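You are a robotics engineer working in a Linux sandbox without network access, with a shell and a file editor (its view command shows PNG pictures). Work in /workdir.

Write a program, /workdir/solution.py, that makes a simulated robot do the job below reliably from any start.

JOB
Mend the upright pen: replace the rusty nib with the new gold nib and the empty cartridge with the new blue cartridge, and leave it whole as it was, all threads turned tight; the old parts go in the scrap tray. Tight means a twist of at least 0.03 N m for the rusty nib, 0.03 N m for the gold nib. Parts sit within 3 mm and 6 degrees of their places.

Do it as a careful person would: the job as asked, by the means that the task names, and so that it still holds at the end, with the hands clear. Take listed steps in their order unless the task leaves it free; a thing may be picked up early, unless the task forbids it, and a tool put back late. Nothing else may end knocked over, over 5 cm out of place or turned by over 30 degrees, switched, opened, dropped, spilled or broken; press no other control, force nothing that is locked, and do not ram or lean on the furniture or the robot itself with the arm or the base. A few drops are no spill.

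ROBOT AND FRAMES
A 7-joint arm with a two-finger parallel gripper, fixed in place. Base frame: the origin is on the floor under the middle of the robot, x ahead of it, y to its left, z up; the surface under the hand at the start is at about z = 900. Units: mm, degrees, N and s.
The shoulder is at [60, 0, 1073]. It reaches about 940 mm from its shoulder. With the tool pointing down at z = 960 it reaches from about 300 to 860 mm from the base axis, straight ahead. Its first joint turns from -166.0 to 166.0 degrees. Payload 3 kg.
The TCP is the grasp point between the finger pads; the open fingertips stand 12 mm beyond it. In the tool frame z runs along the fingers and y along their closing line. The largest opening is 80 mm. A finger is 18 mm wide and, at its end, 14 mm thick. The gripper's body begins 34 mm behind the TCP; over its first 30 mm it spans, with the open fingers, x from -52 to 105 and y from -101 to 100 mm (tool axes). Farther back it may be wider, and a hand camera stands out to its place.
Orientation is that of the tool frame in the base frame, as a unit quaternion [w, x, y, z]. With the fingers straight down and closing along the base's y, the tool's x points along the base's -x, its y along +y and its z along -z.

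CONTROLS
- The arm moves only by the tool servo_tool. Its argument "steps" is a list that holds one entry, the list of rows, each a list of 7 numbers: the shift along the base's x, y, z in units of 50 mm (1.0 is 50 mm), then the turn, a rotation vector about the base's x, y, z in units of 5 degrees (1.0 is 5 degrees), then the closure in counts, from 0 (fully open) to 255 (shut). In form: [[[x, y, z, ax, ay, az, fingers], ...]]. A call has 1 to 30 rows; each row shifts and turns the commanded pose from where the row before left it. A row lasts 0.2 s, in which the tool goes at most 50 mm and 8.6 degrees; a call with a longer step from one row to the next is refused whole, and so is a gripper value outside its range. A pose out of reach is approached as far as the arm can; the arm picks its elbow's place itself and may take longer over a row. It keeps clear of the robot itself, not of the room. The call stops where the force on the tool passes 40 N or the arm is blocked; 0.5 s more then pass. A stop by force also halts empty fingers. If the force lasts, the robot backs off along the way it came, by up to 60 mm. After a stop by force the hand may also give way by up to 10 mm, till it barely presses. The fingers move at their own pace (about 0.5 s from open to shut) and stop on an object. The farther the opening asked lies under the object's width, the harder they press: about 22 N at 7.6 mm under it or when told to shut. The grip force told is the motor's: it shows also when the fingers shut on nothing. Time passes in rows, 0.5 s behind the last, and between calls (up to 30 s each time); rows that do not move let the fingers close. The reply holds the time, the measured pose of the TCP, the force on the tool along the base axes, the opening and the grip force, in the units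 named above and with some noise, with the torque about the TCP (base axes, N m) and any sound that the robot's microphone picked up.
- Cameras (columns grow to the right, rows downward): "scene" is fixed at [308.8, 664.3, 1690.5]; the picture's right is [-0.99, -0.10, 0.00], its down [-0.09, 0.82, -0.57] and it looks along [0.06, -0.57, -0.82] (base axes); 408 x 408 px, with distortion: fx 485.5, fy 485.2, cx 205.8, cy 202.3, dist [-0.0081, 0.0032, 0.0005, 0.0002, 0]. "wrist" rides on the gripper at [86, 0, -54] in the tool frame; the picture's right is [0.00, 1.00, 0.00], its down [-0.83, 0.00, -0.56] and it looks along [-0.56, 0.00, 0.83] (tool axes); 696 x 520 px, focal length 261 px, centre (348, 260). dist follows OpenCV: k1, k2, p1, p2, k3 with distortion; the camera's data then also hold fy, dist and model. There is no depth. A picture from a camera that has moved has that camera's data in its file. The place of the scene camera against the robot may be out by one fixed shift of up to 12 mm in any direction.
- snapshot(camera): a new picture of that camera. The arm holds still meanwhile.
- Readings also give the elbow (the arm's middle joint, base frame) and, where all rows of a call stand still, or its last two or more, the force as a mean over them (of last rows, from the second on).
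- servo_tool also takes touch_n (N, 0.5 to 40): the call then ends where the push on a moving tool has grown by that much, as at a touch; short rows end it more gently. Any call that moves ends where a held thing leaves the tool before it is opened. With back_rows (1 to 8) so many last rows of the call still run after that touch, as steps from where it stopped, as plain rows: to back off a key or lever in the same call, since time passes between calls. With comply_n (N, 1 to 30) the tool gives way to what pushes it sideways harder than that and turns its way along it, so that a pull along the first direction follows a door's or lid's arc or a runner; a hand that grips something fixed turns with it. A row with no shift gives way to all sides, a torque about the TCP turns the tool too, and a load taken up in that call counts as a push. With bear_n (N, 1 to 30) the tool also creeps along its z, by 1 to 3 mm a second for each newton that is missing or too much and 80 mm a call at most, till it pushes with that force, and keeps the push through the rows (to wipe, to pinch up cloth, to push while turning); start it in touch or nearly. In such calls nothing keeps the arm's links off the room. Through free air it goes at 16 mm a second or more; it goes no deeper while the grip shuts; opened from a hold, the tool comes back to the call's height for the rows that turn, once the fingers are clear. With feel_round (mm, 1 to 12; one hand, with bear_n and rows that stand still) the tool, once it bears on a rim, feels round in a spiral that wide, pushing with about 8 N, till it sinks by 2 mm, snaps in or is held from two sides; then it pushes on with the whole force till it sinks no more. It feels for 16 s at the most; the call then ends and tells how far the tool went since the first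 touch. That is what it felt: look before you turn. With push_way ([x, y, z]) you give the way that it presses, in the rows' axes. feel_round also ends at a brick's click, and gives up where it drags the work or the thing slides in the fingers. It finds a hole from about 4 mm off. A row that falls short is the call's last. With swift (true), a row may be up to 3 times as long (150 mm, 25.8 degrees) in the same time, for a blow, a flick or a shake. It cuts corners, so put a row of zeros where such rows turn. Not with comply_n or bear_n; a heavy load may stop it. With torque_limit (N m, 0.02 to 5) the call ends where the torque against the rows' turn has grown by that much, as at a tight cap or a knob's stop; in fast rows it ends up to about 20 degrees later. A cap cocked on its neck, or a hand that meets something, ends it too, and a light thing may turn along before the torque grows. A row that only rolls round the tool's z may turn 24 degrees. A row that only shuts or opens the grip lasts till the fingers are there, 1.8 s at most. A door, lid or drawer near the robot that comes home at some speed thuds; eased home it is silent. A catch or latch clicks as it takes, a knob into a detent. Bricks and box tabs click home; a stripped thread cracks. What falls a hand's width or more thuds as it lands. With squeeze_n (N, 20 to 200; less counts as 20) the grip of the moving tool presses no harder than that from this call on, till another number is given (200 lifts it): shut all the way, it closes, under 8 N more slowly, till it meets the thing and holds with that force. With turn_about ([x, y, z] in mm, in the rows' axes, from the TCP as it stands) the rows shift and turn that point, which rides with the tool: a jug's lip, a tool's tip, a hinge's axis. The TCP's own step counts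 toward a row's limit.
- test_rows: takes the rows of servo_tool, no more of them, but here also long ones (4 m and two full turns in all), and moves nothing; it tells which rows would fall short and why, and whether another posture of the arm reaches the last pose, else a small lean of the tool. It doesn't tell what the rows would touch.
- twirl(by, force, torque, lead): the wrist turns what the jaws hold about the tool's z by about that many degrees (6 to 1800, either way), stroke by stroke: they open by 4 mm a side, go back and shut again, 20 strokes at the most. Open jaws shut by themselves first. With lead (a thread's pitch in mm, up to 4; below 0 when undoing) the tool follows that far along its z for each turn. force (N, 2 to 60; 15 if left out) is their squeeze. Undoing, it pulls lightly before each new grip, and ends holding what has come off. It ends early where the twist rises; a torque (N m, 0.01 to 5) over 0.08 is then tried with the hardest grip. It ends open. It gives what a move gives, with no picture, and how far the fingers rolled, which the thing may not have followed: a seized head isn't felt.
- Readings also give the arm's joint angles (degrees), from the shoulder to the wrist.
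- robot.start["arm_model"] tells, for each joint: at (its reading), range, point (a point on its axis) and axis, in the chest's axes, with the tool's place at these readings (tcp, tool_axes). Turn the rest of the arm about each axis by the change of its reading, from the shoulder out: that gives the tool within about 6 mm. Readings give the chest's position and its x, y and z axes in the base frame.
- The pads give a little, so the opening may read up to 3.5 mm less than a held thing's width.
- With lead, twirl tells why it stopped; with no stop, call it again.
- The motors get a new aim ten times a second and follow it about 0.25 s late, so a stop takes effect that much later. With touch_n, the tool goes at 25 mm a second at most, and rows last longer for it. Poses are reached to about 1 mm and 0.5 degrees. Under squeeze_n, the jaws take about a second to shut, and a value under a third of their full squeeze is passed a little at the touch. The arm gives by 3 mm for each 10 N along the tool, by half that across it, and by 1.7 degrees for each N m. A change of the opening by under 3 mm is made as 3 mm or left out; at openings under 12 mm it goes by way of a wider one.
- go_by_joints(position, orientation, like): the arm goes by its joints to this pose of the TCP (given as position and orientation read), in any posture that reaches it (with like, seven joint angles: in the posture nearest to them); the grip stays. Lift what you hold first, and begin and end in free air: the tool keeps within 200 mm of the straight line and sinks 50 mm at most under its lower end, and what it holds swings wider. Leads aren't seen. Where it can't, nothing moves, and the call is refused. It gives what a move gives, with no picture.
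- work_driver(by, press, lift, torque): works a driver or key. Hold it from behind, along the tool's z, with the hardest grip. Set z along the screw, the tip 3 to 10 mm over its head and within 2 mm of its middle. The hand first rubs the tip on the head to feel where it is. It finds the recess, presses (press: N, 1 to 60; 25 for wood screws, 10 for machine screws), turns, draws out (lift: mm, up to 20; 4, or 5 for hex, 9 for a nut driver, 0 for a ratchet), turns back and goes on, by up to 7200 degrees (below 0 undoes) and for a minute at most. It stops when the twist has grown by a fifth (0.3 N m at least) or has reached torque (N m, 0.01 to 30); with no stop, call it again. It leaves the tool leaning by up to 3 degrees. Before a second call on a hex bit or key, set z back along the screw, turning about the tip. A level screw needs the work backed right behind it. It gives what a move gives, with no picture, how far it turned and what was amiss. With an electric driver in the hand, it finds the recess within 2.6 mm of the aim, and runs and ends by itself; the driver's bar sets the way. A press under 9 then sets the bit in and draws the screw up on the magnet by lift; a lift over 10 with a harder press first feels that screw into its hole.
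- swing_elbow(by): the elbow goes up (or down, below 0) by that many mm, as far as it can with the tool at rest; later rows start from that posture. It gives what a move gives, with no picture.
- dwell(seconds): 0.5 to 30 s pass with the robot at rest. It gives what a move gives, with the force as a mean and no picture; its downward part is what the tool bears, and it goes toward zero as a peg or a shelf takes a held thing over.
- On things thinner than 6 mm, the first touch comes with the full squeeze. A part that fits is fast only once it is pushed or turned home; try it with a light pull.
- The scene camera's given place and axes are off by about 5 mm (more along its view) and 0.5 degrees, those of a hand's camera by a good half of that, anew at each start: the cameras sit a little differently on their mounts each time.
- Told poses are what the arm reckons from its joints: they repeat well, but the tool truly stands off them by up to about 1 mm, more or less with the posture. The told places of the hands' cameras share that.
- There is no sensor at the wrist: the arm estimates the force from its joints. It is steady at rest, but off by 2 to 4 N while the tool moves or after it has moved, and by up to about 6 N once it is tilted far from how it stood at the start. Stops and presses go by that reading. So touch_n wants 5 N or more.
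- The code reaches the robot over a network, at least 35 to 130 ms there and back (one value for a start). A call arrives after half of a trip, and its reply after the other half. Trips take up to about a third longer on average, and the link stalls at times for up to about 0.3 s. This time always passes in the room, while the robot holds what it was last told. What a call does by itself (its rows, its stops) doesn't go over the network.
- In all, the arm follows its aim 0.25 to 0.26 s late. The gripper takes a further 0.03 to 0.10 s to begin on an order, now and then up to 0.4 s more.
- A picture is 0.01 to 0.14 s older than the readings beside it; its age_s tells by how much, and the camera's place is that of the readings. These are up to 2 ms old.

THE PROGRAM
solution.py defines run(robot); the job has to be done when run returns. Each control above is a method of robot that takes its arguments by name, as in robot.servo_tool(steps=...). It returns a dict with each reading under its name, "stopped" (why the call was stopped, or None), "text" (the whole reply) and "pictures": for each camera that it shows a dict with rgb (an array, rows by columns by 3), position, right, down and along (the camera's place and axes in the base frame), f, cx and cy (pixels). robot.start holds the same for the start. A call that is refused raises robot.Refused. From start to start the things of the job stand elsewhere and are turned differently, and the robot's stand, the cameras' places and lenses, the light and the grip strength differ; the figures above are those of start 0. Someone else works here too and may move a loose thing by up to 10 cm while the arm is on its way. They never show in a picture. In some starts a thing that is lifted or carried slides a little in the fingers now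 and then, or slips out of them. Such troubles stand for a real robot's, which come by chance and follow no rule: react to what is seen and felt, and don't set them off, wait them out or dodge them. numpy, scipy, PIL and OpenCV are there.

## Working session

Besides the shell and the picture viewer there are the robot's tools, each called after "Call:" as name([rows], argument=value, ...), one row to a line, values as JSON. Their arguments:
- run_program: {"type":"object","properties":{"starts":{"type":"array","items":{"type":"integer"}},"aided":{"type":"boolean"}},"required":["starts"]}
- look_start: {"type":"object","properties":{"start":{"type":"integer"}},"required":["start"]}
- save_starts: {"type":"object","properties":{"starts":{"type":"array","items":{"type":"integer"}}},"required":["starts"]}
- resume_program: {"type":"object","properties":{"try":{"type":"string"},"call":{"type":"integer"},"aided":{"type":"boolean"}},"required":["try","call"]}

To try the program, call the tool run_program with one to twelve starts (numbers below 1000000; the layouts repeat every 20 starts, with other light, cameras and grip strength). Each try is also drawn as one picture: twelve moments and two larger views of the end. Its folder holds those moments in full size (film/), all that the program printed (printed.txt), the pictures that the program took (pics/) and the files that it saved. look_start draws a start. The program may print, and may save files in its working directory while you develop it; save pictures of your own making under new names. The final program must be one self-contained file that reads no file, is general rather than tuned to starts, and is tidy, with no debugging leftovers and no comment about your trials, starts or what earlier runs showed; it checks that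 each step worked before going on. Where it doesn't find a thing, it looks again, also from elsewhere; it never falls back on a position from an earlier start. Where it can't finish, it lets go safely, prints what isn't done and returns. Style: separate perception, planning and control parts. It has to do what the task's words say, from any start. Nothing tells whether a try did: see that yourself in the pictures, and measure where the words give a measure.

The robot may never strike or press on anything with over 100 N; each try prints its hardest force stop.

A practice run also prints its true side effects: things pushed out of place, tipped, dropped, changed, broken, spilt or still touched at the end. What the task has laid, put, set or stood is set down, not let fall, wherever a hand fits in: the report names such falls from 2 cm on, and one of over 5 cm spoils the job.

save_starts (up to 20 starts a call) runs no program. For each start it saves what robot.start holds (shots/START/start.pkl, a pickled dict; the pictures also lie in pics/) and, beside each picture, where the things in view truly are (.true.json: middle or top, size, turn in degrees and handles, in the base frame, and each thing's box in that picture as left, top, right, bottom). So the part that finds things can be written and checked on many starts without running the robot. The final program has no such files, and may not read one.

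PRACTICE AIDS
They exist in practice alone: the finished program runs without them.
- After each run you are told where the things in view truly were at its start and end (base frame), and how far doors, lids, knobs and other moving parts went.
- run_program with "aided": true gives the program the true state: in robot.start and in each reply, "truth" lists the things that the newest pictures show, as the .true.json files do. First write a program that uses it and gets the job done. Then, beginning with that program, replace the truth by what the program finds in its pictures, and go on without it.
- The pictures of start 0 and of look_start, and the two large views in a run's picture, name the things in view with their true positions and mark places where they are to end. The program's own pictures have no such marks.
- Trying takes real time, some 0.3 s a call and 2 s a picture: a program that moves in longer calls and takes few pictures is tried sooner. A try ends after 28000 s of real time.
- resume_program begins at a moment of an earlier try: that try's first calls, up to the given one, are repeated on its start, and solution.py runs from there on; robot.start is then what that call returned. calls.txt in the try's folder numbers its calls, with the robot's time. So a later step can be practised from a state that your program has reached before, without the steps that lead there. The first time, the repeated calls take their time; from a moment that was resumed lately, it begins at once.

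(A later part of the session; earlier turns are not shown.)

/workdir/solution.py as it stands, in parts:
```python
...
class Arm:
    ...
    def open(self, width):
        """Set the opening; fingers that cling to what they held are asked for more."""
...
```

Call:
run_program(starts=[4000,4001,4002,4003,4004,4005,4006,4007,4008,4009,4010,4011])

```text
start 4000: the program ran to its end; ended at 599 s after 331 calls; force stops 0; side effects: none; picture: runs/077_start4000/film.png
truly, at the start (base frame, mm): blue cartridge middle [434.0, 422.0, 941.0], turned -104.0 degrees; gold nib middle [445.0, 466.0, 957.0], turned -104.0 degrees; pen cap middle [419.0, 260.0, 1017.0], turned -90.0 degrees; scrap tray top [420.0, 110.0, 904.0], turned -90.0 degrees; pen barrel middle [420.0, 260.0, 943.0], turned -90.0 degrees; hot foil press lever middle [793.0, 23.0, 1222.0], turned to -0.0 degrees (shut 0.0, open 65.0); scrap tray middle [420.0, 110.0, 909.0], turned -90.0 degrees; hot foil press ram middle [805.0, 130.0, 1086.0], slid to -0.0 (shut 0.0, open 36.0); blank jotter middle [600.0, 345.0, 903.0], turned -94.0 degrees; spares block middle [434.0, 422.0, 915.0], turned -104.0 degrees
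truly, at the end (base frame, mm): pen cap middle [418.0, 260.0, 1017.0], turned -96.0 degrees; rusty nib middle [417.0, 123.0, 910.0], turned -142.0 degrees; empty cartridge middle [417.0, 99.0, 908.0], turned -137.0 degrees; scrap tray top [420.0, 110.0, 904.0], turned -90.0 degrees; pen barrel middle [420.0, 260.0, 943.0], turned -117.0 degrees; spares block middle [434.0, 422.0, 915.0], turned -104.0 degrees; scrap tray middle [420.0, 110.0, 909.0], turned -90.0 degrees; blank jotter middle [600.0, 345.0, 903.0], turned -94.0 degrees; blank jotter middle [600.0, 450.0, 903.0], turned -87.0 degrees; maker bench drawer one middle [447.0, 235.0, 750.0], slid to 0.0 (shut 0.0, open 331.0); hot foil press ram middle [805.0, 130.0, 1086.0], slid to -0.0 (shut 0.0, open 36.0); blank jotter middle [600.0, -35.0, 903.0], turned -91.0 degrees; hot foil press power switch middle [820.0, 320.0, 986.0], turned to -45.0 degrees (shut -45.0, open 45.0); hot foil press die middle [805.0, 130.0, 969.0], slid to -0.0 (shut 0.0, open 18.0)
truly, parts that move: hot foil press lever turns from 0 (shut) to 65 (open) degrees: -0 at the start, -0 to -0 on the way, -0 at the end; hot foil press ram slides from 0 (shut) to 36 (open) mm: -0 at the start, -0 to -0 on the way, -0 at the end; maker bench drawer one slides from 0 (shut) to 331 (open) mm: 0 at the start, 0 to 0 on the way, 0 at the end; hot foil press power switch turns from -45 (shut) to 45 (open) degrees: -45 at the start, -45 to -45 on the way, -45 at the end; hot foil press die slides from 0 (shut) to 18 (open) mm: -0 at the start, -0 to -0 on the way, -0 at the end; hot foil press table slides from 0 (shut) to 130 (open) mm: 0 at the start, 0 to 0 on the way, 0 at the end; maker bench drawer two slides from 0 (shut) to 331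 (open) mm: 0 at the start, 0 to 0 on the way, 0 at the end
The pen is mended.

start 4001: the program ran to its end; ended at 672 s after 342 calls; force stops 0; side effects: none; picture: runs/077_start4001/film.png
truly, at the start (base frame, mm): blue cartridge middle [373.0, 480.0, 941.0], turned -84.0 degrees; gold nib middle [368.0, 525.0, 957.0], turned -84.0 degrees; pen cap middle [419.0, 360.0, 1017.0], turned -90.0 degrees; scrap tray top [420.0, 210.0, 904.0], turned -90.0 degrees; spares block middle [373.0, 480.0, 915.0], turned -84.0 degrees; pen barrel middle [420.0, 360.0, 943.0], turned -90.0 degrees
truly, at the end (base frame, mm): pen cap middle [418.0, 360.0, 1017.0], turned -99.0 degrees; rusty nib middle [433.0, 240.0, 910.0], turned 44.0 degrees; empty cartridge middle [419.0, 192.0, 908.0], turned -142.0 degrees; scrap tray top [420.0, 210.0, 904.0], turned -90.0 degrees; pen barrel middle [420.0, 360.0, 943.0], turned -118.0 degrees; spares block middle [373.0, 480.0, 915.0], turned -84.0 degrees; scrap tray middle [420.0, 210.0, 909.0], turned -90.0 degrees; blank jotter middle [600.0, 445.0, 903.0], turned -94.0 degrees; blank jotter middle [600.0, 550.0, 903.0], turned -87.0 degrees; blank jotter middle [600.0, 65.0, 903.0], turned -91.0 degrees
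truly, parts that move: maker bench drawer one slides from 0 (shut) to 331 (open) mm: 0 at the start, 0 to 0 on the way, 0 at the end; hot foil press ram slides from 0 (shut) to 36 (open) mm: -0 at the start, -0 to -0 on the way, -0 at the end; hot foil press power switch turns from -45 (shut) to 45 (open) degrees: -45 at the start, -45 to -45 on the way, -45 at the end; hot foil press die slides from 0 (shut) to 18 (open) mm: -0 at the start, -0 to -0 on the way, -0 at the end; hot foil press table slides from 0 (shut) to 130 (open) mm: 0 at the start, 0 to 0 on the way, 0 at the end
The pen is mended.

start 4002: the program ran to its end; ended at 667 s after 353 calls; force stops 0; side effects: none; picture: runs/077_start4002/film.png
truly, at the start (base frame, mm): blue cartridge middle [327.0, 478.0, 941.0], turned -92.0 degrees; gold nib middle [328.0, 523.0, 957.0], turned -92.0 degrees; pen cap middle [369.0, 310.0, 1017.0], turned -90.0 degrees; scrap tray top [370.0, 160.0, 904.0], turned -90.0 degrees; hot foil press lever middle [743.0, 73.0, 1222.0], turned to -0.0 degrees (shut 0.0, open 65.0); scrap tray middle [370.0, 160.0, 909.0], turned -90.0 degrees; blank jotter middle [550.0, 15.0, 903.0], turned -91.0 degrees; padded envelope middle [525.0, -145.0, 903.0], turned -88.0 degrees
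truly, at the end (base frame, mm): pen cap middle [369.0, 310.0, 1017.0], turned -93.0 degrees; rusty nib middle [371.0, 195.0, 910.0], turned 44.0 degrees; empty cartridge middle [372.0, 144.0, 908.0], turned -138.0 degrees; scrap tray top [370.0, 160.0, 904.0], turned -90.0 degrees; pen barrel middle [370.0, 310.0, 943.0], turned -159.0 degrees; scrap tray middle [370.0, 160.0, 909.0], turned -90.0 degrees; spares block middle [327.0, 478.0, 915.0], turned -92.0 degrees; blank jotter middle [550.0, 395.0, 903.0], turned -94.0 degrees; blank jotter middle [550.0, 500.0, 903.0], turned -87.0 degrees; hot foil press ram middle [755.0, 180.0, 1086.0], slid to -0.0 (shut 0.0, open 36.0); blank jotter middle [550.0, 15.0, 903.0], turned -91.0 degrees; hot foil press die middle [755.0, 180.0, 969.0], slid to -0.0 (shut 0.0, open 18.0)
truly, parts that move: hot foil press lever turns from 0 (shut) to 65 (open) degrees: -0 at the start, -0 to -0 on the way, -0 at the end; maker bench drawer one slides from 0 (shut) to 331 (open) mm: 0 at the start, 0 to 0 on the way, 0 at the end; hot foil press ram slides from 0 (shut) to 36 (open) mm: -0 at the start, -0 to -0 on the way, -0 at the end; hot foil press die slides from 0 (shut) to 18 (open) mm: -0 at the start, -0 to -0 on the way, -0 at the end; hot foil press table slides from 0 (shut) to 130 (open) mm: 0 at the start, 0 to 0 on the way, 0 at the end; hot foil press power switch turns from -45 (shut) to 45 (open) degrees: -45 at the start, -45 to -45 on the way, -45 at the end
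The pen is mended.

start 4003: the program ran to its end; ended at 602 s after 336 calls; force stops 0; side effects: none; picture: runs/077_start4003/film.png
truly, at the start (base frame, mm): blue cartridge middle [387.0, 383.0, 941.0], turned -74.0 degrees; gold nib middle [375.0, 426.0, 957.0], turned -74.0 degrees; pen cap middle [369.0, 260.0, 1017.0], turned -90.0 degrees; scrap tray top [392.0, 163.0, 904.0], turned -175.0 degrees; blank jotter middle [550.0, -35.0, 903.0], turned -91.0 degrees; hot foil press lever middle [743.0, 23.0, 1222.0], turned to -0.0 degrees (shut 0.0, open 65.0); scrap tray middle [392.0, 163.0, 909.0], turned -175.0 degrees; padded envelope middle [525.0, -195.0, 903.0], turned -88.0 degrees; pen barrel middle [370.0, 260.0, 943.0], turned -90.0 degrees; hot foil press ram middle [755.0, 130.0, 1086.0], slid to -0.0 (shut 0.0, open 36.0); padded envelope middle [625.0, -195.0, 903.0], turned -87.0 degrees
truly, at the end (base frame, mm): pen cap middle [368.0, 261.0, 1017.0], turned -97.0 degrees; rusty nib middle [425.0, 173.0, 910.0], turned 36.0 degrees; empty cartridge middle [377.0, 160.0, 908.0], turned -143.0 degrees; scrap tray top [392.0, 164.0, 904.0], turned -175.0 degrees; pen barrel middle [370.0, 260.0, 943.0], turned -112.0 degrees; scrap tray middle [392.0, 164.0, 909.0], turned -175.0 degrees; spares block middle [388.0, 383.0, 915.0], turned -73.0 degrees; blank jotter middle [550.0, 345.0, 903.0], turned -94.0 degrees; blank jotter middle [550.0, 450.0, 903.0], turned -87.0 degrees; hot foil press ram middle [755.0, 130.0, 1086.0], slid to -0.0 (shut 0.0, open 36.0); blank jotter middle [550.0, -35.0, 903.0], turned -91.0 degrees; hot foil press power switch middle [770.0, 320.0, 986.0], turned to -45.0 degrees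 (shut -45.0, open 45.0); hot foil press die middle [755.0, 130.0, 969.0], slid to -0.0 (shut 0.0, open 18.0)
truly, parts that move: hot foil press lever turns from 0 (shut) to 65 (open) degrees: -0 at the start, -0 to -0 on the way, -0 at the end; hot foil press ram slides from 0 (shut) to 36 (open) mm: -0 at the start, -0 to -0 on the way, -0 at the end; maker bench drawer one slides from 0 (shut) to 331 (open) mm: 0 at the start, 0 to 0 on the way, 0 at the end; hot foil press die slides from 0 (shut) to 18 (open) mm: -0 at the start, -0 to -0 on the way, -0 at the end; hot foil press table slides from 0 (shut) to 130 (open) mm: 0 at the start, 0 to 0 on the way, 0 at the end; hot foil press power switch turns from -45 (shut) to 45 (open) degrees: -45 at the start, -45 to -45 on the way, -45 at the end
The pen is mended.

start 4004: the program ran to its end; ended at 632 s after 339 calls; force stops 0; side effects: none; picture: runs/077_start4004/film.png
truly, at the start (base frame, mm): blue cartridge middle [477.0, 454.0, 941.0], turned -65.0 degrees; gold nib middle [458.0, 495.0, 957.0], turned -65.0 degrees; pen cap middle [519.0, 260.0, 1017.0], turned -90.0 degrees; scrap tray top [520.0, 110.0, 904.0], turned -90.0 degrees; hot foil press lever middle [893.0, 23.0, 1222.0], turned to -0.0 degrees (shut 0.0, open 65.0); padded envelope middle [675.0, -195.0, 903.0], turned -88.0 degrees; blank jotter middle [700.0, -35.0, 903.0], turned -91.0 degrees; scrap tray middle [520.0, 110.0, 909.0], turned -90.0 degrees
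truly, at the end (base frame, mm): pen cap middle [518.0, 260.0, 1017.0], turned -92.0 degrees; rusty nib middle [521.0, 130.0, 910.0], turned -137.0 degrees; empty cartridge middle [524.0, 91.0, 908.0], turned -141.0 degrees; scrap tray top [520.0, 110.0, 904.0], turned -90.0 degrees; pen barrel middle [520.0, 260.0, 943.0], turned -114.0 degrees; scrap tray middle [520.0, 110.0, 909.0], turned -90.0 degrees; spares block middle [476.0, 454.0, 915.0], turned -65.0 degrees; blank jotter middle [700.0, 345.0, 903.0], turned -94.0 degrees; blank jotter middle [700.0, -35.0, 903.0], turned -91.0 degrees
truly, parts that move: hot foil press lever turns from 0 (shut) to 65 (open) degrees: -0 at the start, -0 to -0 on the way, -0 at the end; maker bench drawer one slides from 0 (shut) to 331 (open) mm: 0 at the start, 0 to 0 on the way, 0 at the end; hot foil press ram slides from 0 (shut) to 36 (open) mm: -0 at the start, -0 to -0 on the way, -0 at the end; hot foil press power switch turns from -45 (shut) to 45 (open) degrees: -45 at the start, -45 to -45 on the way, -45 at the end; hot foil press table slides from 0 (shut) to 130 (open) mm: 0 at the start, 0 to 0 on the way, 0 at the end; hot foil press die slides from 0 (shut) to 18 (open) mm: -0 at the start, -0 to -0 on the way, -0 at the end
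The pen is mended.

start 4005: the program ran to its end; ended at 625 s after 345 calls; force stops 0; side effects: none; picture: runs/077_start4005/film.png
truly, at the start (base frame, mm): blue cartridge middle [341.0, 334.0, 941.0], turned -90.0 degrees; gold nib middle [342.0, 379.0, 957.0], turned -90.0 degrees; pen cap middle [469.0, 210.0, 1017.0], turned -90.0 degrees; scrap tray top [470.0, 60.0, 904.0], turned -90.0 degrees; pen barrel middle [470.0, 210.0, 943.0], turned -90.0 degrees; scrap tray middle [470.0, 60.0, 909.0], turned -90.0 degrees; spares block middle [341.0, 334.0, 915.0], turned -90.0 degrees
truly, at the end (base frame, mm): pen cap middle [469.0, 211.0, 1017.0], turned -97.0 degrees; rusty nib middle [464.0, 85.0, 910.0], turned -129.0 degrees; empty cartridge middle [475.0, 40.0, 908.0], turned -138.0 degrees; scrap tray top [470.0, 60.0, 904.0], turned -90.0 degrees; pen barrel middle [470.0, 210.0, 943.0], turned -116.0 degrees; scrap tray middle [470.0, 60.0, 909.0], turned -90.0 degrees; spares block middle [341.0, 333.0, 915.0], turned -90.0 degrees; blank jotter middle [650.0, 295.0, 903.0], turned -94.0 degrees; blank jotter middle [650.0, 400.0, 903.0], turned -87.0 degrees; maker bench drawer one middle [497.0, 185.0, 750.0], slid to 0.0 (shut 0.0, open 331.0); hot foil press ram middle [855.0, 80.0, 1086.0], slid to -0.0 (shut 0.0, open 36.0); blank jotter middle [650.0, -85.0, 903.0], turned -91.0 degrees; hot foil press power switch middle [870.0, 270.0, 986.0], turned to -45.0 degrees (shut -45.0, open 45.0); hot foil press die middle [855.0, 80.0, 969.0], slid to -0.0 (shut 0.0, open 18.0)
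truly, parts that move: maker bench drawer one slides from 0 (shut) to 331 (open) mm: 0 at the start, 0 to 0 on the way, 0 at the end; hot foil press ram slides from 0 (shut) to 36 (open) mm: -0 at the start, -0 to -0 on the way, -0 at the end; hot foil press power switch turns from -45 (shut) to 45 (open) degrees: -45 at the start, -45 to -45 on the way, -45 at the end; hot foil press die slides from 0 (shut) to 18 (open) mm: -0 at the start, -0 to -0 on the way, -0 at the end; hot foil press table slides from 0 (shut) to 130 (open) mm: 0 at the start, 0 to 0 on the way, 0 at the end; hot foil press lever turns from 0 (shut) to 65 (open) degrees: -0 at the start, -0 to -0 on the way, -0 at the end; maker bench drawer two slides from 0 (shut) to 331 (open) mm: 0 at the start, 0 to 0 on the way, 0 at the end
The pen is mended.

start 4006: the program ran to its end; ended at 636 s after 342 calls; force stops 0; side effects: none; picture: runs/077_start4006/film.png
truly, at the start (base frame, mm): blue cartridge middle [393.0, 298.0, 941.0], turned -90.0 degrees; gold nib middle [392.0, 343.0, 957.0], turned -90.0 degrees; pen cap middle [419.0, 160.0, 1017.0], turned -90.0 degrees; scrap tray top [420.0, 10.0, 904.0], turned -90.0 degrees; spares block middle [393.0, 298.0, 915.0], turned -90.0 degrees; pen barrel middle [420.0, 160.0, 943.0], turned -90.0 degrees
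truly, at the end (base frame, mm): pen cap middle [419.0, 161.0, 1017.0], turned -104.0 degrees; rusty nib middle [421.0, 25.0, 910.0], turned -143.0 degrees; empty cartridge middle [419.0, -6.0, 908.0], turned -137.0 degrees; scrap tray top [420.0, 10.0, 904.0], turned -90.0 degrees; pen barrel middle [420.0, 160.0, 943.0], turned -72.0 degrees; spares block middle [392.0, 296.0, 915.0], turned -90.0 degrees; scrap tray middle [420.0, 10.0, 909.0], turned -90.0 degrees; blank jotter middle [600.0, 245.0, 903.0], turned -94.0 degrees; blank jotter middle [600.0, 350.0, 903.0], turned -87.0 degrees; blank jotter middle [600.0, -135.0, 903.0], turned -91.0 degrees; hot foil press lever middle [793.0, -77.0, 1222.0], turned to -0.0 degrees (shut 0.0, open 65.0)
truly, parts that move: maker bench drawer one slides from 0 (shut) to 331 (open) mm: 0 at the start, 0 to 0 on the way, 0 at the end; hot foil press ram slides from 0 (shut) to 36 (open) mm: -0 at the start, -0 to -0 on the way, -0 at the end; hot foil press power switch turns from -45 (shut) to 45 (open) degrees: -45 at the start, -45 to -45 on the way, -45 at the end; hot foil press die slides from 0 (shut) to 18 (open) mm: -0 at the start, -0 to -0 on the way, -0 at the end; hot foil press table slides from 0 (shut) to 130 (open) mm: 0 at the start, 0 to 0 on the way, 0 at the end; hot foil press lever turns from 0 (shut) to 65 (open) degrees: -0 at the start, -0 to -0 on the way, -0 at the end
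The pen is mended.

start 4007: the program ran to its end; ended at 687 s after 370 calls; force stops 0; side effects: none; picture: runs/077_start4007/film.png
truly, at the start (base frame, mm): blue cartridge middle [60.0, 584.0, 941.0], turned -43.0 degrees; gold nib middle [27.0, 615.0, 957.0], turned -43.0 degrees; pen cap middle [183.0, 480.0, 1017.0], turned -45.0 degrees; scrap tray top [290.0, 375.0, 904.0], turned -45.0 degrees; hot foil press lever middle [615.0, 577.0, 1222.0], turned to -0.0 degrees (shut 0.0, open 65.0); padded envelope middle [615.0, 269.0, 903.0], turned -43.0 degrees; blank jotter middle [520.0, 400.0, 903.0], turned -46.0 degrees; padded envelope middle [686.0, 339.0, 903.0], turned -42.0 degrees; scrap tray middle [290.0, 375.0, 909.0], turned -45.0 degrees; hot foil press ram middle [548.0, 661.0, 1086.0], slid to -0.0 (shut 0.0, open 36.0); wax melter power switch middle [799.0, 450.0, 976.0], turned to -45.0 degrees (shut -45.0, open 45.0)
truly, at the end (base frame, mm): pen cap middle [183.0, 480.0, 1017.0], turned -49.0 degrees; rusty nib middle [275.0, 378.0, 910.0], turned 99.0 degrees; empty cartridge middle [306.0, 362.0, 908.0], turned -97.0 degrees; scrap tray top [290.0, 375.0, 904.0], turned -45.0 degrees; pen barrel middle [184.0, 481.0, 943.0], turned -111.0 degrees; spares block middle [61.0, 582.0, 915.0], turned -43.0 degrees; scrap tray middle [290.0, 375.0, 909.0], turned -45.0 degrees; blank jotter middle [251.0, 668.0, 903.0], turned -49.0 degrees; blank jotter middle [177.0, 742.0, 903.0], turned -42.0 degrees; maker bench drawer one middle [220.0, 482.0, 750.0], slid to 0.0 (shut 0.0, open 331.0); blank jotter middle [520.0, 400.0, 903.0], turned -46.0 degrees
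truly, parts that move: hot foil press lever turns from 0 (shut) to 65 (open) degrees: -0 at the start, -0 to -0 on the way, -0 at the end; hot foil press ram slides from 0 (shut) to 36 (open) mm: -0 at the start, -0 to -0 on the way, -0 at the end; wax melter power switch turns from -45 (shut) to 45 (open) degrees: -45 at the start, -45 to -45 on the way, -45 at the end; maker bench drawer one slides from 0 (shut) to 331 (open) mm: 0 at the start, 0 to 0 on the way, 0 at the end; hot foil press power switch turns from -45 (shut) to 45 (open) degrees: -45 at the start, -45 to -45 on the way, -45 at the end; hot foil press die slides from 0 (shut) to 18 (open) mm: -0 at the start, -0 to -0 on the way, -0 at the end; hot foil press table slides from 0 (shut) to 130 (open) mm: 0 at the start, 0 to 0 on the way, 0 at the end
The pen is mended.

start 4008: the program ran to its end; ended at 694 s after 374 calls; force stops 0; side effects: none; picture: runs/077_start4008/film.png
truly, at the start (base frame, mm): blue cartridge middle [56.0, 557.0, 941.0], turned -43.0 degrees; gold nib middle [23.0, 587.0, 957.0], turned -43.0 degrees; pen cap middle [183.0, 551.0, 1017.0], turned -45.0 degrees; scrap tray top [290.0, 445.0, 904.0], turned -45.0 degrees; scrap tray middle [290.0, 445.0, 909.0], turned -45.0 degrees; pen barrel middle [184.0, 552.0, 943.0], turned -45.0 degrees; spares block middle [56.0, 557.0, 915.0], turned -43.0 degrees; blank jotter middle [520.0, 470.0, 903.0], turned -46.0 degrees; hot foil press lever middle [615.0, 647.0, 1222.0], turned to -0.0 degrees (shut 0.0, open 65.0)
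truly, at the end (base frame, mm): pen cap middle [183.0, 551.0, 1017.0], turned -46.0 degrees; rusty nib middle [271.0, 454.0, 910.0], turned -86.0 degrees; empty cartridge middle [309.0, 434.0, 908.0], turned -92.0 degrees; scrap tray top [290.0, 445.0, 904.0], turned -45.0 degrees; pen barrel middle [184.0, 552.0, 943.0], turned -71.0 degrees; spares block middle [56.0, 557.0, 915.0], turned -42.0 degrees; scrap tray middle [290.0, 445.0, 909.0], turned -45.0 degrees; blank jotter middle [251.0, 739.0, 903.0], turned -49.0 degrees; maker bench drawer one middle [220.0, 553.0, 750.0], slid to 0.0 (shut 0.0, open 331.0); blank jotter middle [520.0, 470.0, 903.0], turned -46.0 degrees
truly, parts that move: hot foil press lever turns from 0 (shut) to 65 (open) degrees: -0 at the start, -0 to -0 on the way, -0 at the end; maker bench drawer one slides from 0 (shut) to 331 (open) mm: 0 at the start, 0 to 0 on the way, 0 at the end; hot foil press ram slides from 0 (shut) to 36 (open) mm: -0 at the start, -0 to -0 on the way, -0 at the end; hot foil press power switch turns from -45 (shut) to 45 (open) degrees: -45 at the start, -45 to -45 on the way, -45 at the end; hot foil press die slides from 0 (shut) to 18 (open) mm: -0 at the start, -0 to -0 on the way, -0 at the end; hot foil press table slides from 0 (shut) to 130 (open) mm: 0 at the start, 0 to 0 on the way, 0 at the end; maker bench drawer two slides from 0 (shut) to 331 (open) mm: 0 at the start, 0 to 0 on the way, 0 at the end
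The pen is mended.

start 4009: the program ran to its end; ended at 691 s after 366 calls; force stops 0; side effects: none; picture: runs/077_start4009/film.png
truly, at the start (base frame, mm): blue cartridge middle [43.0, 549.0, 941.0], turned -16.0 degrees; gold nib middle [0.0, 561.0, 957.0], turned -16.0 degrees; pen cap middle [183.0, 480.0, 1017.0], turned -45.0 degrees; scrap tray top [290.0, 375.0, 904.0], turned -45.0 degrees; pen barrel middle [184.0, 481.0, 943.0], turned -45.0 degrees; spares block middle [43.0, 549.0, 915.0], turned -16.0 degrees; scrap tray middle [290.0, 375.0, 909.0], turned -45.0 degrees
truly, at the end (base frame, mm): pen cap middle [183.0, 480.0, 1017.0], turned -52.0 degrees; rusty nib middle [266.0, 392.0, 910.0], turned -90.0 degrees; empty cartridge middle [303.0, 362.0, 908.0], turned -96.0 degrees; scrap tray top [290.0, 375.0, 904.0], turned -45.0 degrees; pen barrel middle [183.0, 481.0, 943.0], turned -71.0 degrees; spares block middle [44.0, 550.0, 915.0], turned -15.0 degrees; scrap tray middle [290.0, 375.0, 909.0], turned -45.0 degrees; blank jotter middle [251.0, 668.0, 903.0], turned -49.0 degrees; blank jotter middle [177.0, 742.0, 903.0], turned -42.0 degrees; blank jotter middle [520.0, 400.0, 903.0], turned -46.0 degrees
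truly, parts that move: maker bench drawer one slides from 0 (shut) to 331 (open) mm: 0 at the start, 0 to 0 on the way, 0 at the end; hot foil press power switch turns from -45 (shut) to 45 (open) degrees: -45 at the start, -45 to -45 on the way, -45 at the end; hot foil press die slides from 0 (shut) to 18 (open) mm: -0 at the start, -0 to -0 on the way, -0 at the end; hot foil press table slides from 0 (shut) to 130 (open) mm: 0 at the start, 0 to 0 on the way, 0 at the end; hot foil press ram slides from 0 (shut) to 36 (open) mm: -0 at the start, -0 to -0 on the way, -0 at the end
The pen is mended.

start 4010: the program ran to its end; ended at 699 s after 371 calls; force stops 0; side effects: none; picture: runs/077_start4010/film.png
truly, at the start (base frame, mm): blue cartridge middle [337.0, 473.0, 941.0], turned -119.0 degrees; gold nib middle [359.0, 513.0, 957.0], turned -119.0 degrees; pen cap middle [419.0, 310.0, 1017.0], turned -90.0 degrees; scrap tray top [420.0, 160.0, 904.0], turned -90.0 degrees; spares block middle [337.0, 473.0, 915.0], turned -119.0 degrees; pen barrel middle [420.0, 310.0, 943.0], turned -90.0 degrees
truly, at the end (base frame, mm): pen cap middle [418.0, 310.0, 1017.0], turned -90.0 degrees; rusty nib middle [429.0, 192.0, 910.0], turned 42.0 degrees; empty cartridge middle [425.0, 141.0, 908.0], turned -141.0 degrees; scrap tray top [420.0, 160.0, 904.0], turned -90.0 degrees; pen barrel middle [420.0, 310.0, 943.0], turned -120.0 degrees; scrap tray middle [420.0, 160.0, 909.0], turned -90.0 degrees; spares block middle [337.0, 473.0, 915.0], turned -119.0 degrees; blank jotter middle [600.0, 395.0, 903.0], turned -94.0 degrees; blank jotter middle [600.0, 500.0, 903.0], turned -87.0 degrees; maker bench drawer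 one middle [447.0, 285.0, 750.0], slid to 0.0 (shut 0.0, open 331.0); blank jotter middle [600.0, 15.0, 903.0], turned -91.0 degrees
truly, parts that move: maker bench drawer one slides from 0 (shut) to 331 (open) mm: 0 at the start, 0 to 0 on the way, 0 at the end; hot foil press ram slides from 0 (shut) to 36 (open) mm: -0 at the start, -0 to -0 on the way, -0 at the end; hot foil press die slides from 0 (shut) to 18 (open) mm: -0 at the start, -0 to -0 on the way, -0 at the end; hot foil press table slides from 0 (shut) to 130 (open) mm: 0 at the start, 0 to 0 on the way, 0 at the end; hot foil press power switch turns from -45 (shut) to 45 (open) degrees: -45 at the start, -45 to -45 on the way, -45 at the end; maker bench drawer two slides from 0 (shut) to 331 (open) mm: 0 at the start, 0 to 0 on the way, 0 at the end
The pen is mended.

start 4011: the program ran to its end; ended at 717 s after 373 calls; force stops 0; side effects: none; picture: runs/077_start4011/film.png
truly, at the start (base frame, mm): blue cartridge middle [439.0, 445.0, 941.0], turned -79.0 degrees; gold nib middle [431.0, 489.0, 957.0], turned -79.0 degrees; pen cap middle [519.0, 310.0, 1017.0], turned -90.0 degrees; scrap tray top [520.0, 160.0, 904.0], turned -90.0 degrees; pen barrel middle [520.0, 310.0, 943.0], turned -90.0 degrees; spares block middle [439.0, 445.0, 915.0], turned -79.0 degrees; scrap tray middle [520.0, 160.0, 909.0], turned -90.0 degrees
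truly, at the end (base frame, mm): pen cap middle [519.0, 311.0, 1017.0], turned -94.0 degrees; rusty nib middle [509.0, 180.0, 910.0], turned -138.0 degrees; empty cartridge middle [524.0, 139.0, 908.0], turned -137.0 degrees; scrap tray top [519.0, 161.0, 904.0], turned -90.0 degrees; pen barrel middle [520.0, 311.0, 943.0], turned -158.0 degrees; spares block middle [440.0, 444.0, 915.0], turned -78.0 degrees; scrap tray middle [519.0, 161.0, 909.0], turned -90.0 degrees; blank jotter middle [700.0, 395.0, 903.0], turned -94.0 degrees; blank jotter middle [700.0, 500.0, 903.0], turned -87.0 degrees; blank jotter middle [700.0, 15.0, 903.0], turned -91.0 degrees
truly, parts that move: maker bench drawer one slides from 0 (shut) to 331 (open) mm: 0 at the start, 0 to 0 on the way, 0 at the end; hot foil press power switch turns from -45 (shut) to 45 (open) degrees: -45 at the start, -45 to -45 on the way, -45 at the end; hot foil press table slides from 0 (shut) to 130 (open) mm: 0 at the start, 0 to 0 on the way, 0 at the end; hot foil press die slides from 0 (shut) to 18 (open) mm: -0 at the start, -0 to -0 on the way, -0 at the end; hot foil press ram slides from 0 (shut) to 36 (open) mm: -0 at the start, -0 to -0 on the way, -0 at the end
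The pen is mended.
```

```bash
cd /workdir && cmp solution.py /tmp/solution_077.py && cmp solution.py runs/077_start4011/solution.py && echo same && cat runs/077_start40*/printed.txt | sort | uniq -c && ls runs/077_start4000/film | tr '\n' ' ' && python3 -c "
from PIL import Image
print(Image.open('runs/077_start4000/film.png').size)" && tail -30 runs/077_start4000/calls.txt | cut -c1-160
```

```text
same
     12 The pen is mended.
00_0s.png 01_34s.png 02_57s.png 03_94s.png 04_120s.png 05_152s.png 06_193s.png 07_241s.png 08_303s.png 09_395s.png 10_489s.png 11_599s.png (1280, 1000)
302 541.5 s snapshot
303 544.9 s servo_tool
304 545.0 s snapshot
305 546.0 s servo_tool
306 547.5 s servo_tool
307 552.3 s servo_tool
308 553.2 s servo_tool
309 554.8 s servo_tool
310 557.9 s servo_tool
311 562.1 s servo_tool
312 562.1 s snapshot
313 565.5 s servo_tool
314 565.5 s snapshot
315 567.2 s servo_tool
316 573.6 s servo_tool
317 577.8 s servo_tool
318 579.4 s servo_tool
319 580.5 s servo_tool
320 582.1 s servo_tool
321 583.1 s servo_tool
322 584.0 s servo_tool
323 585.0 s servo_tool
324 588.6 s servo_tool
325 589.4 s servo_tool
326 592.7 s servo_tool
327 592.8 s snapshot
328 596.1 s servo_tool
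329 596.2 s snapshot
330 597.4 s servo_tool
331 598.6 s servo_tool
```

View /workdir/runs/077_start4011/film.png

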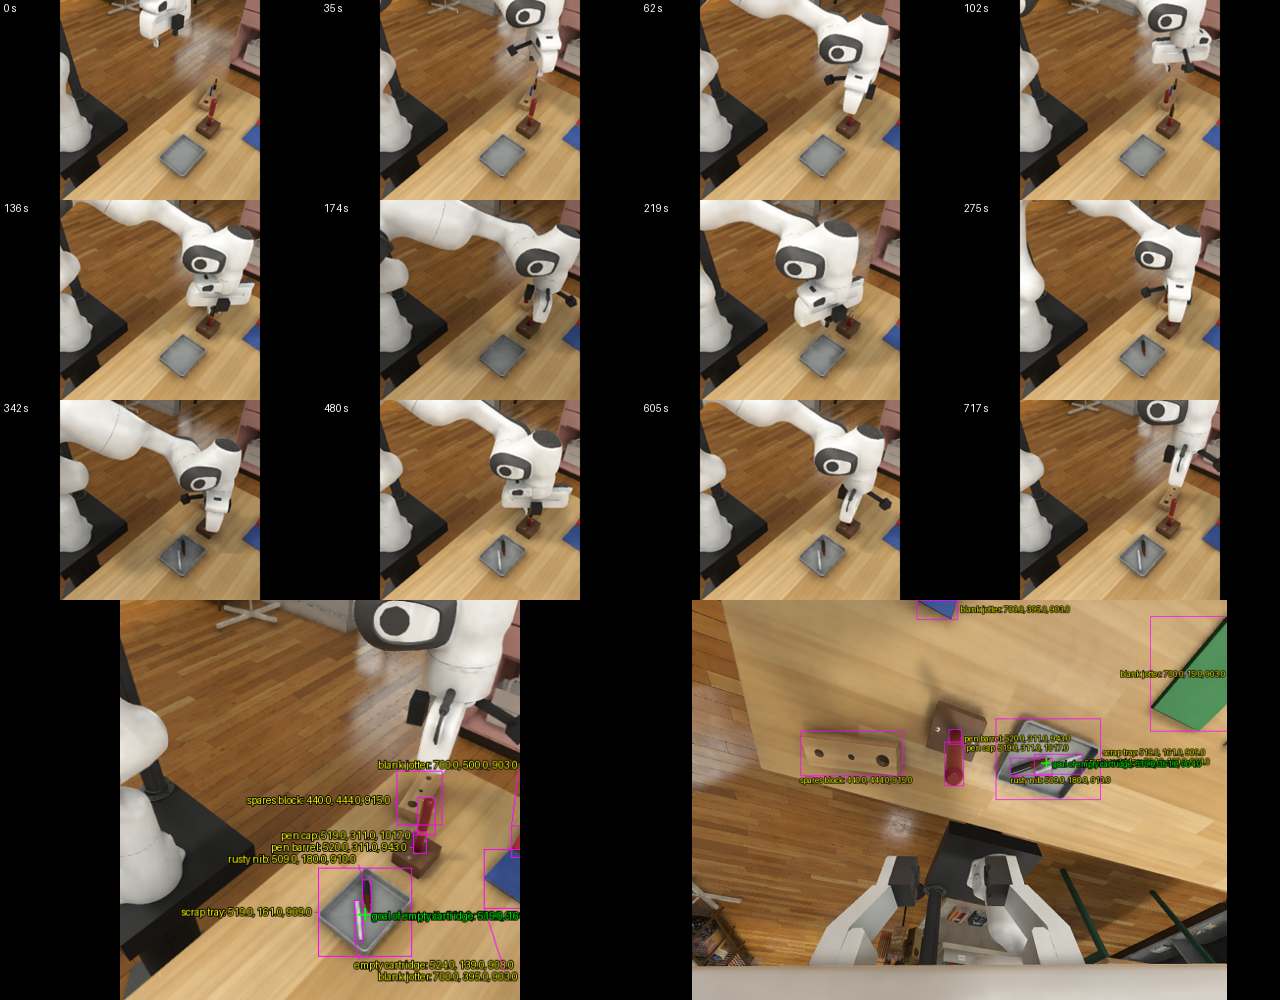

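```bash
cd /workdir && cat > dev/ends.py <<'E'
import sys,glob
from PIL import Image, ImageDraw
ds=sorted(glob.glob(f'runs/{sys.argv[1]}_start*'))
W,H=400,400; cols=4
out=Image.new('RGB',(W*cols,H*((len(ds)+cols-1)//cols)))
for i,d in enumerate(ds):
    im=Image.open(sorted(glob.glob(d+'/film/*.png'))[-1]).convert('RGB'); im=im.resize((W,H),Image.LANCZOS)
    ImageDraw.Draw(im).text((4,4),d[-4:],fill='yellow'); out.paste(im,(i%cols*W,i//cols*H))
out.save(sys.argv[2])
E
python3 dev/ends.py 077 /tmp/ends077.png
```

```text
(no output)
```

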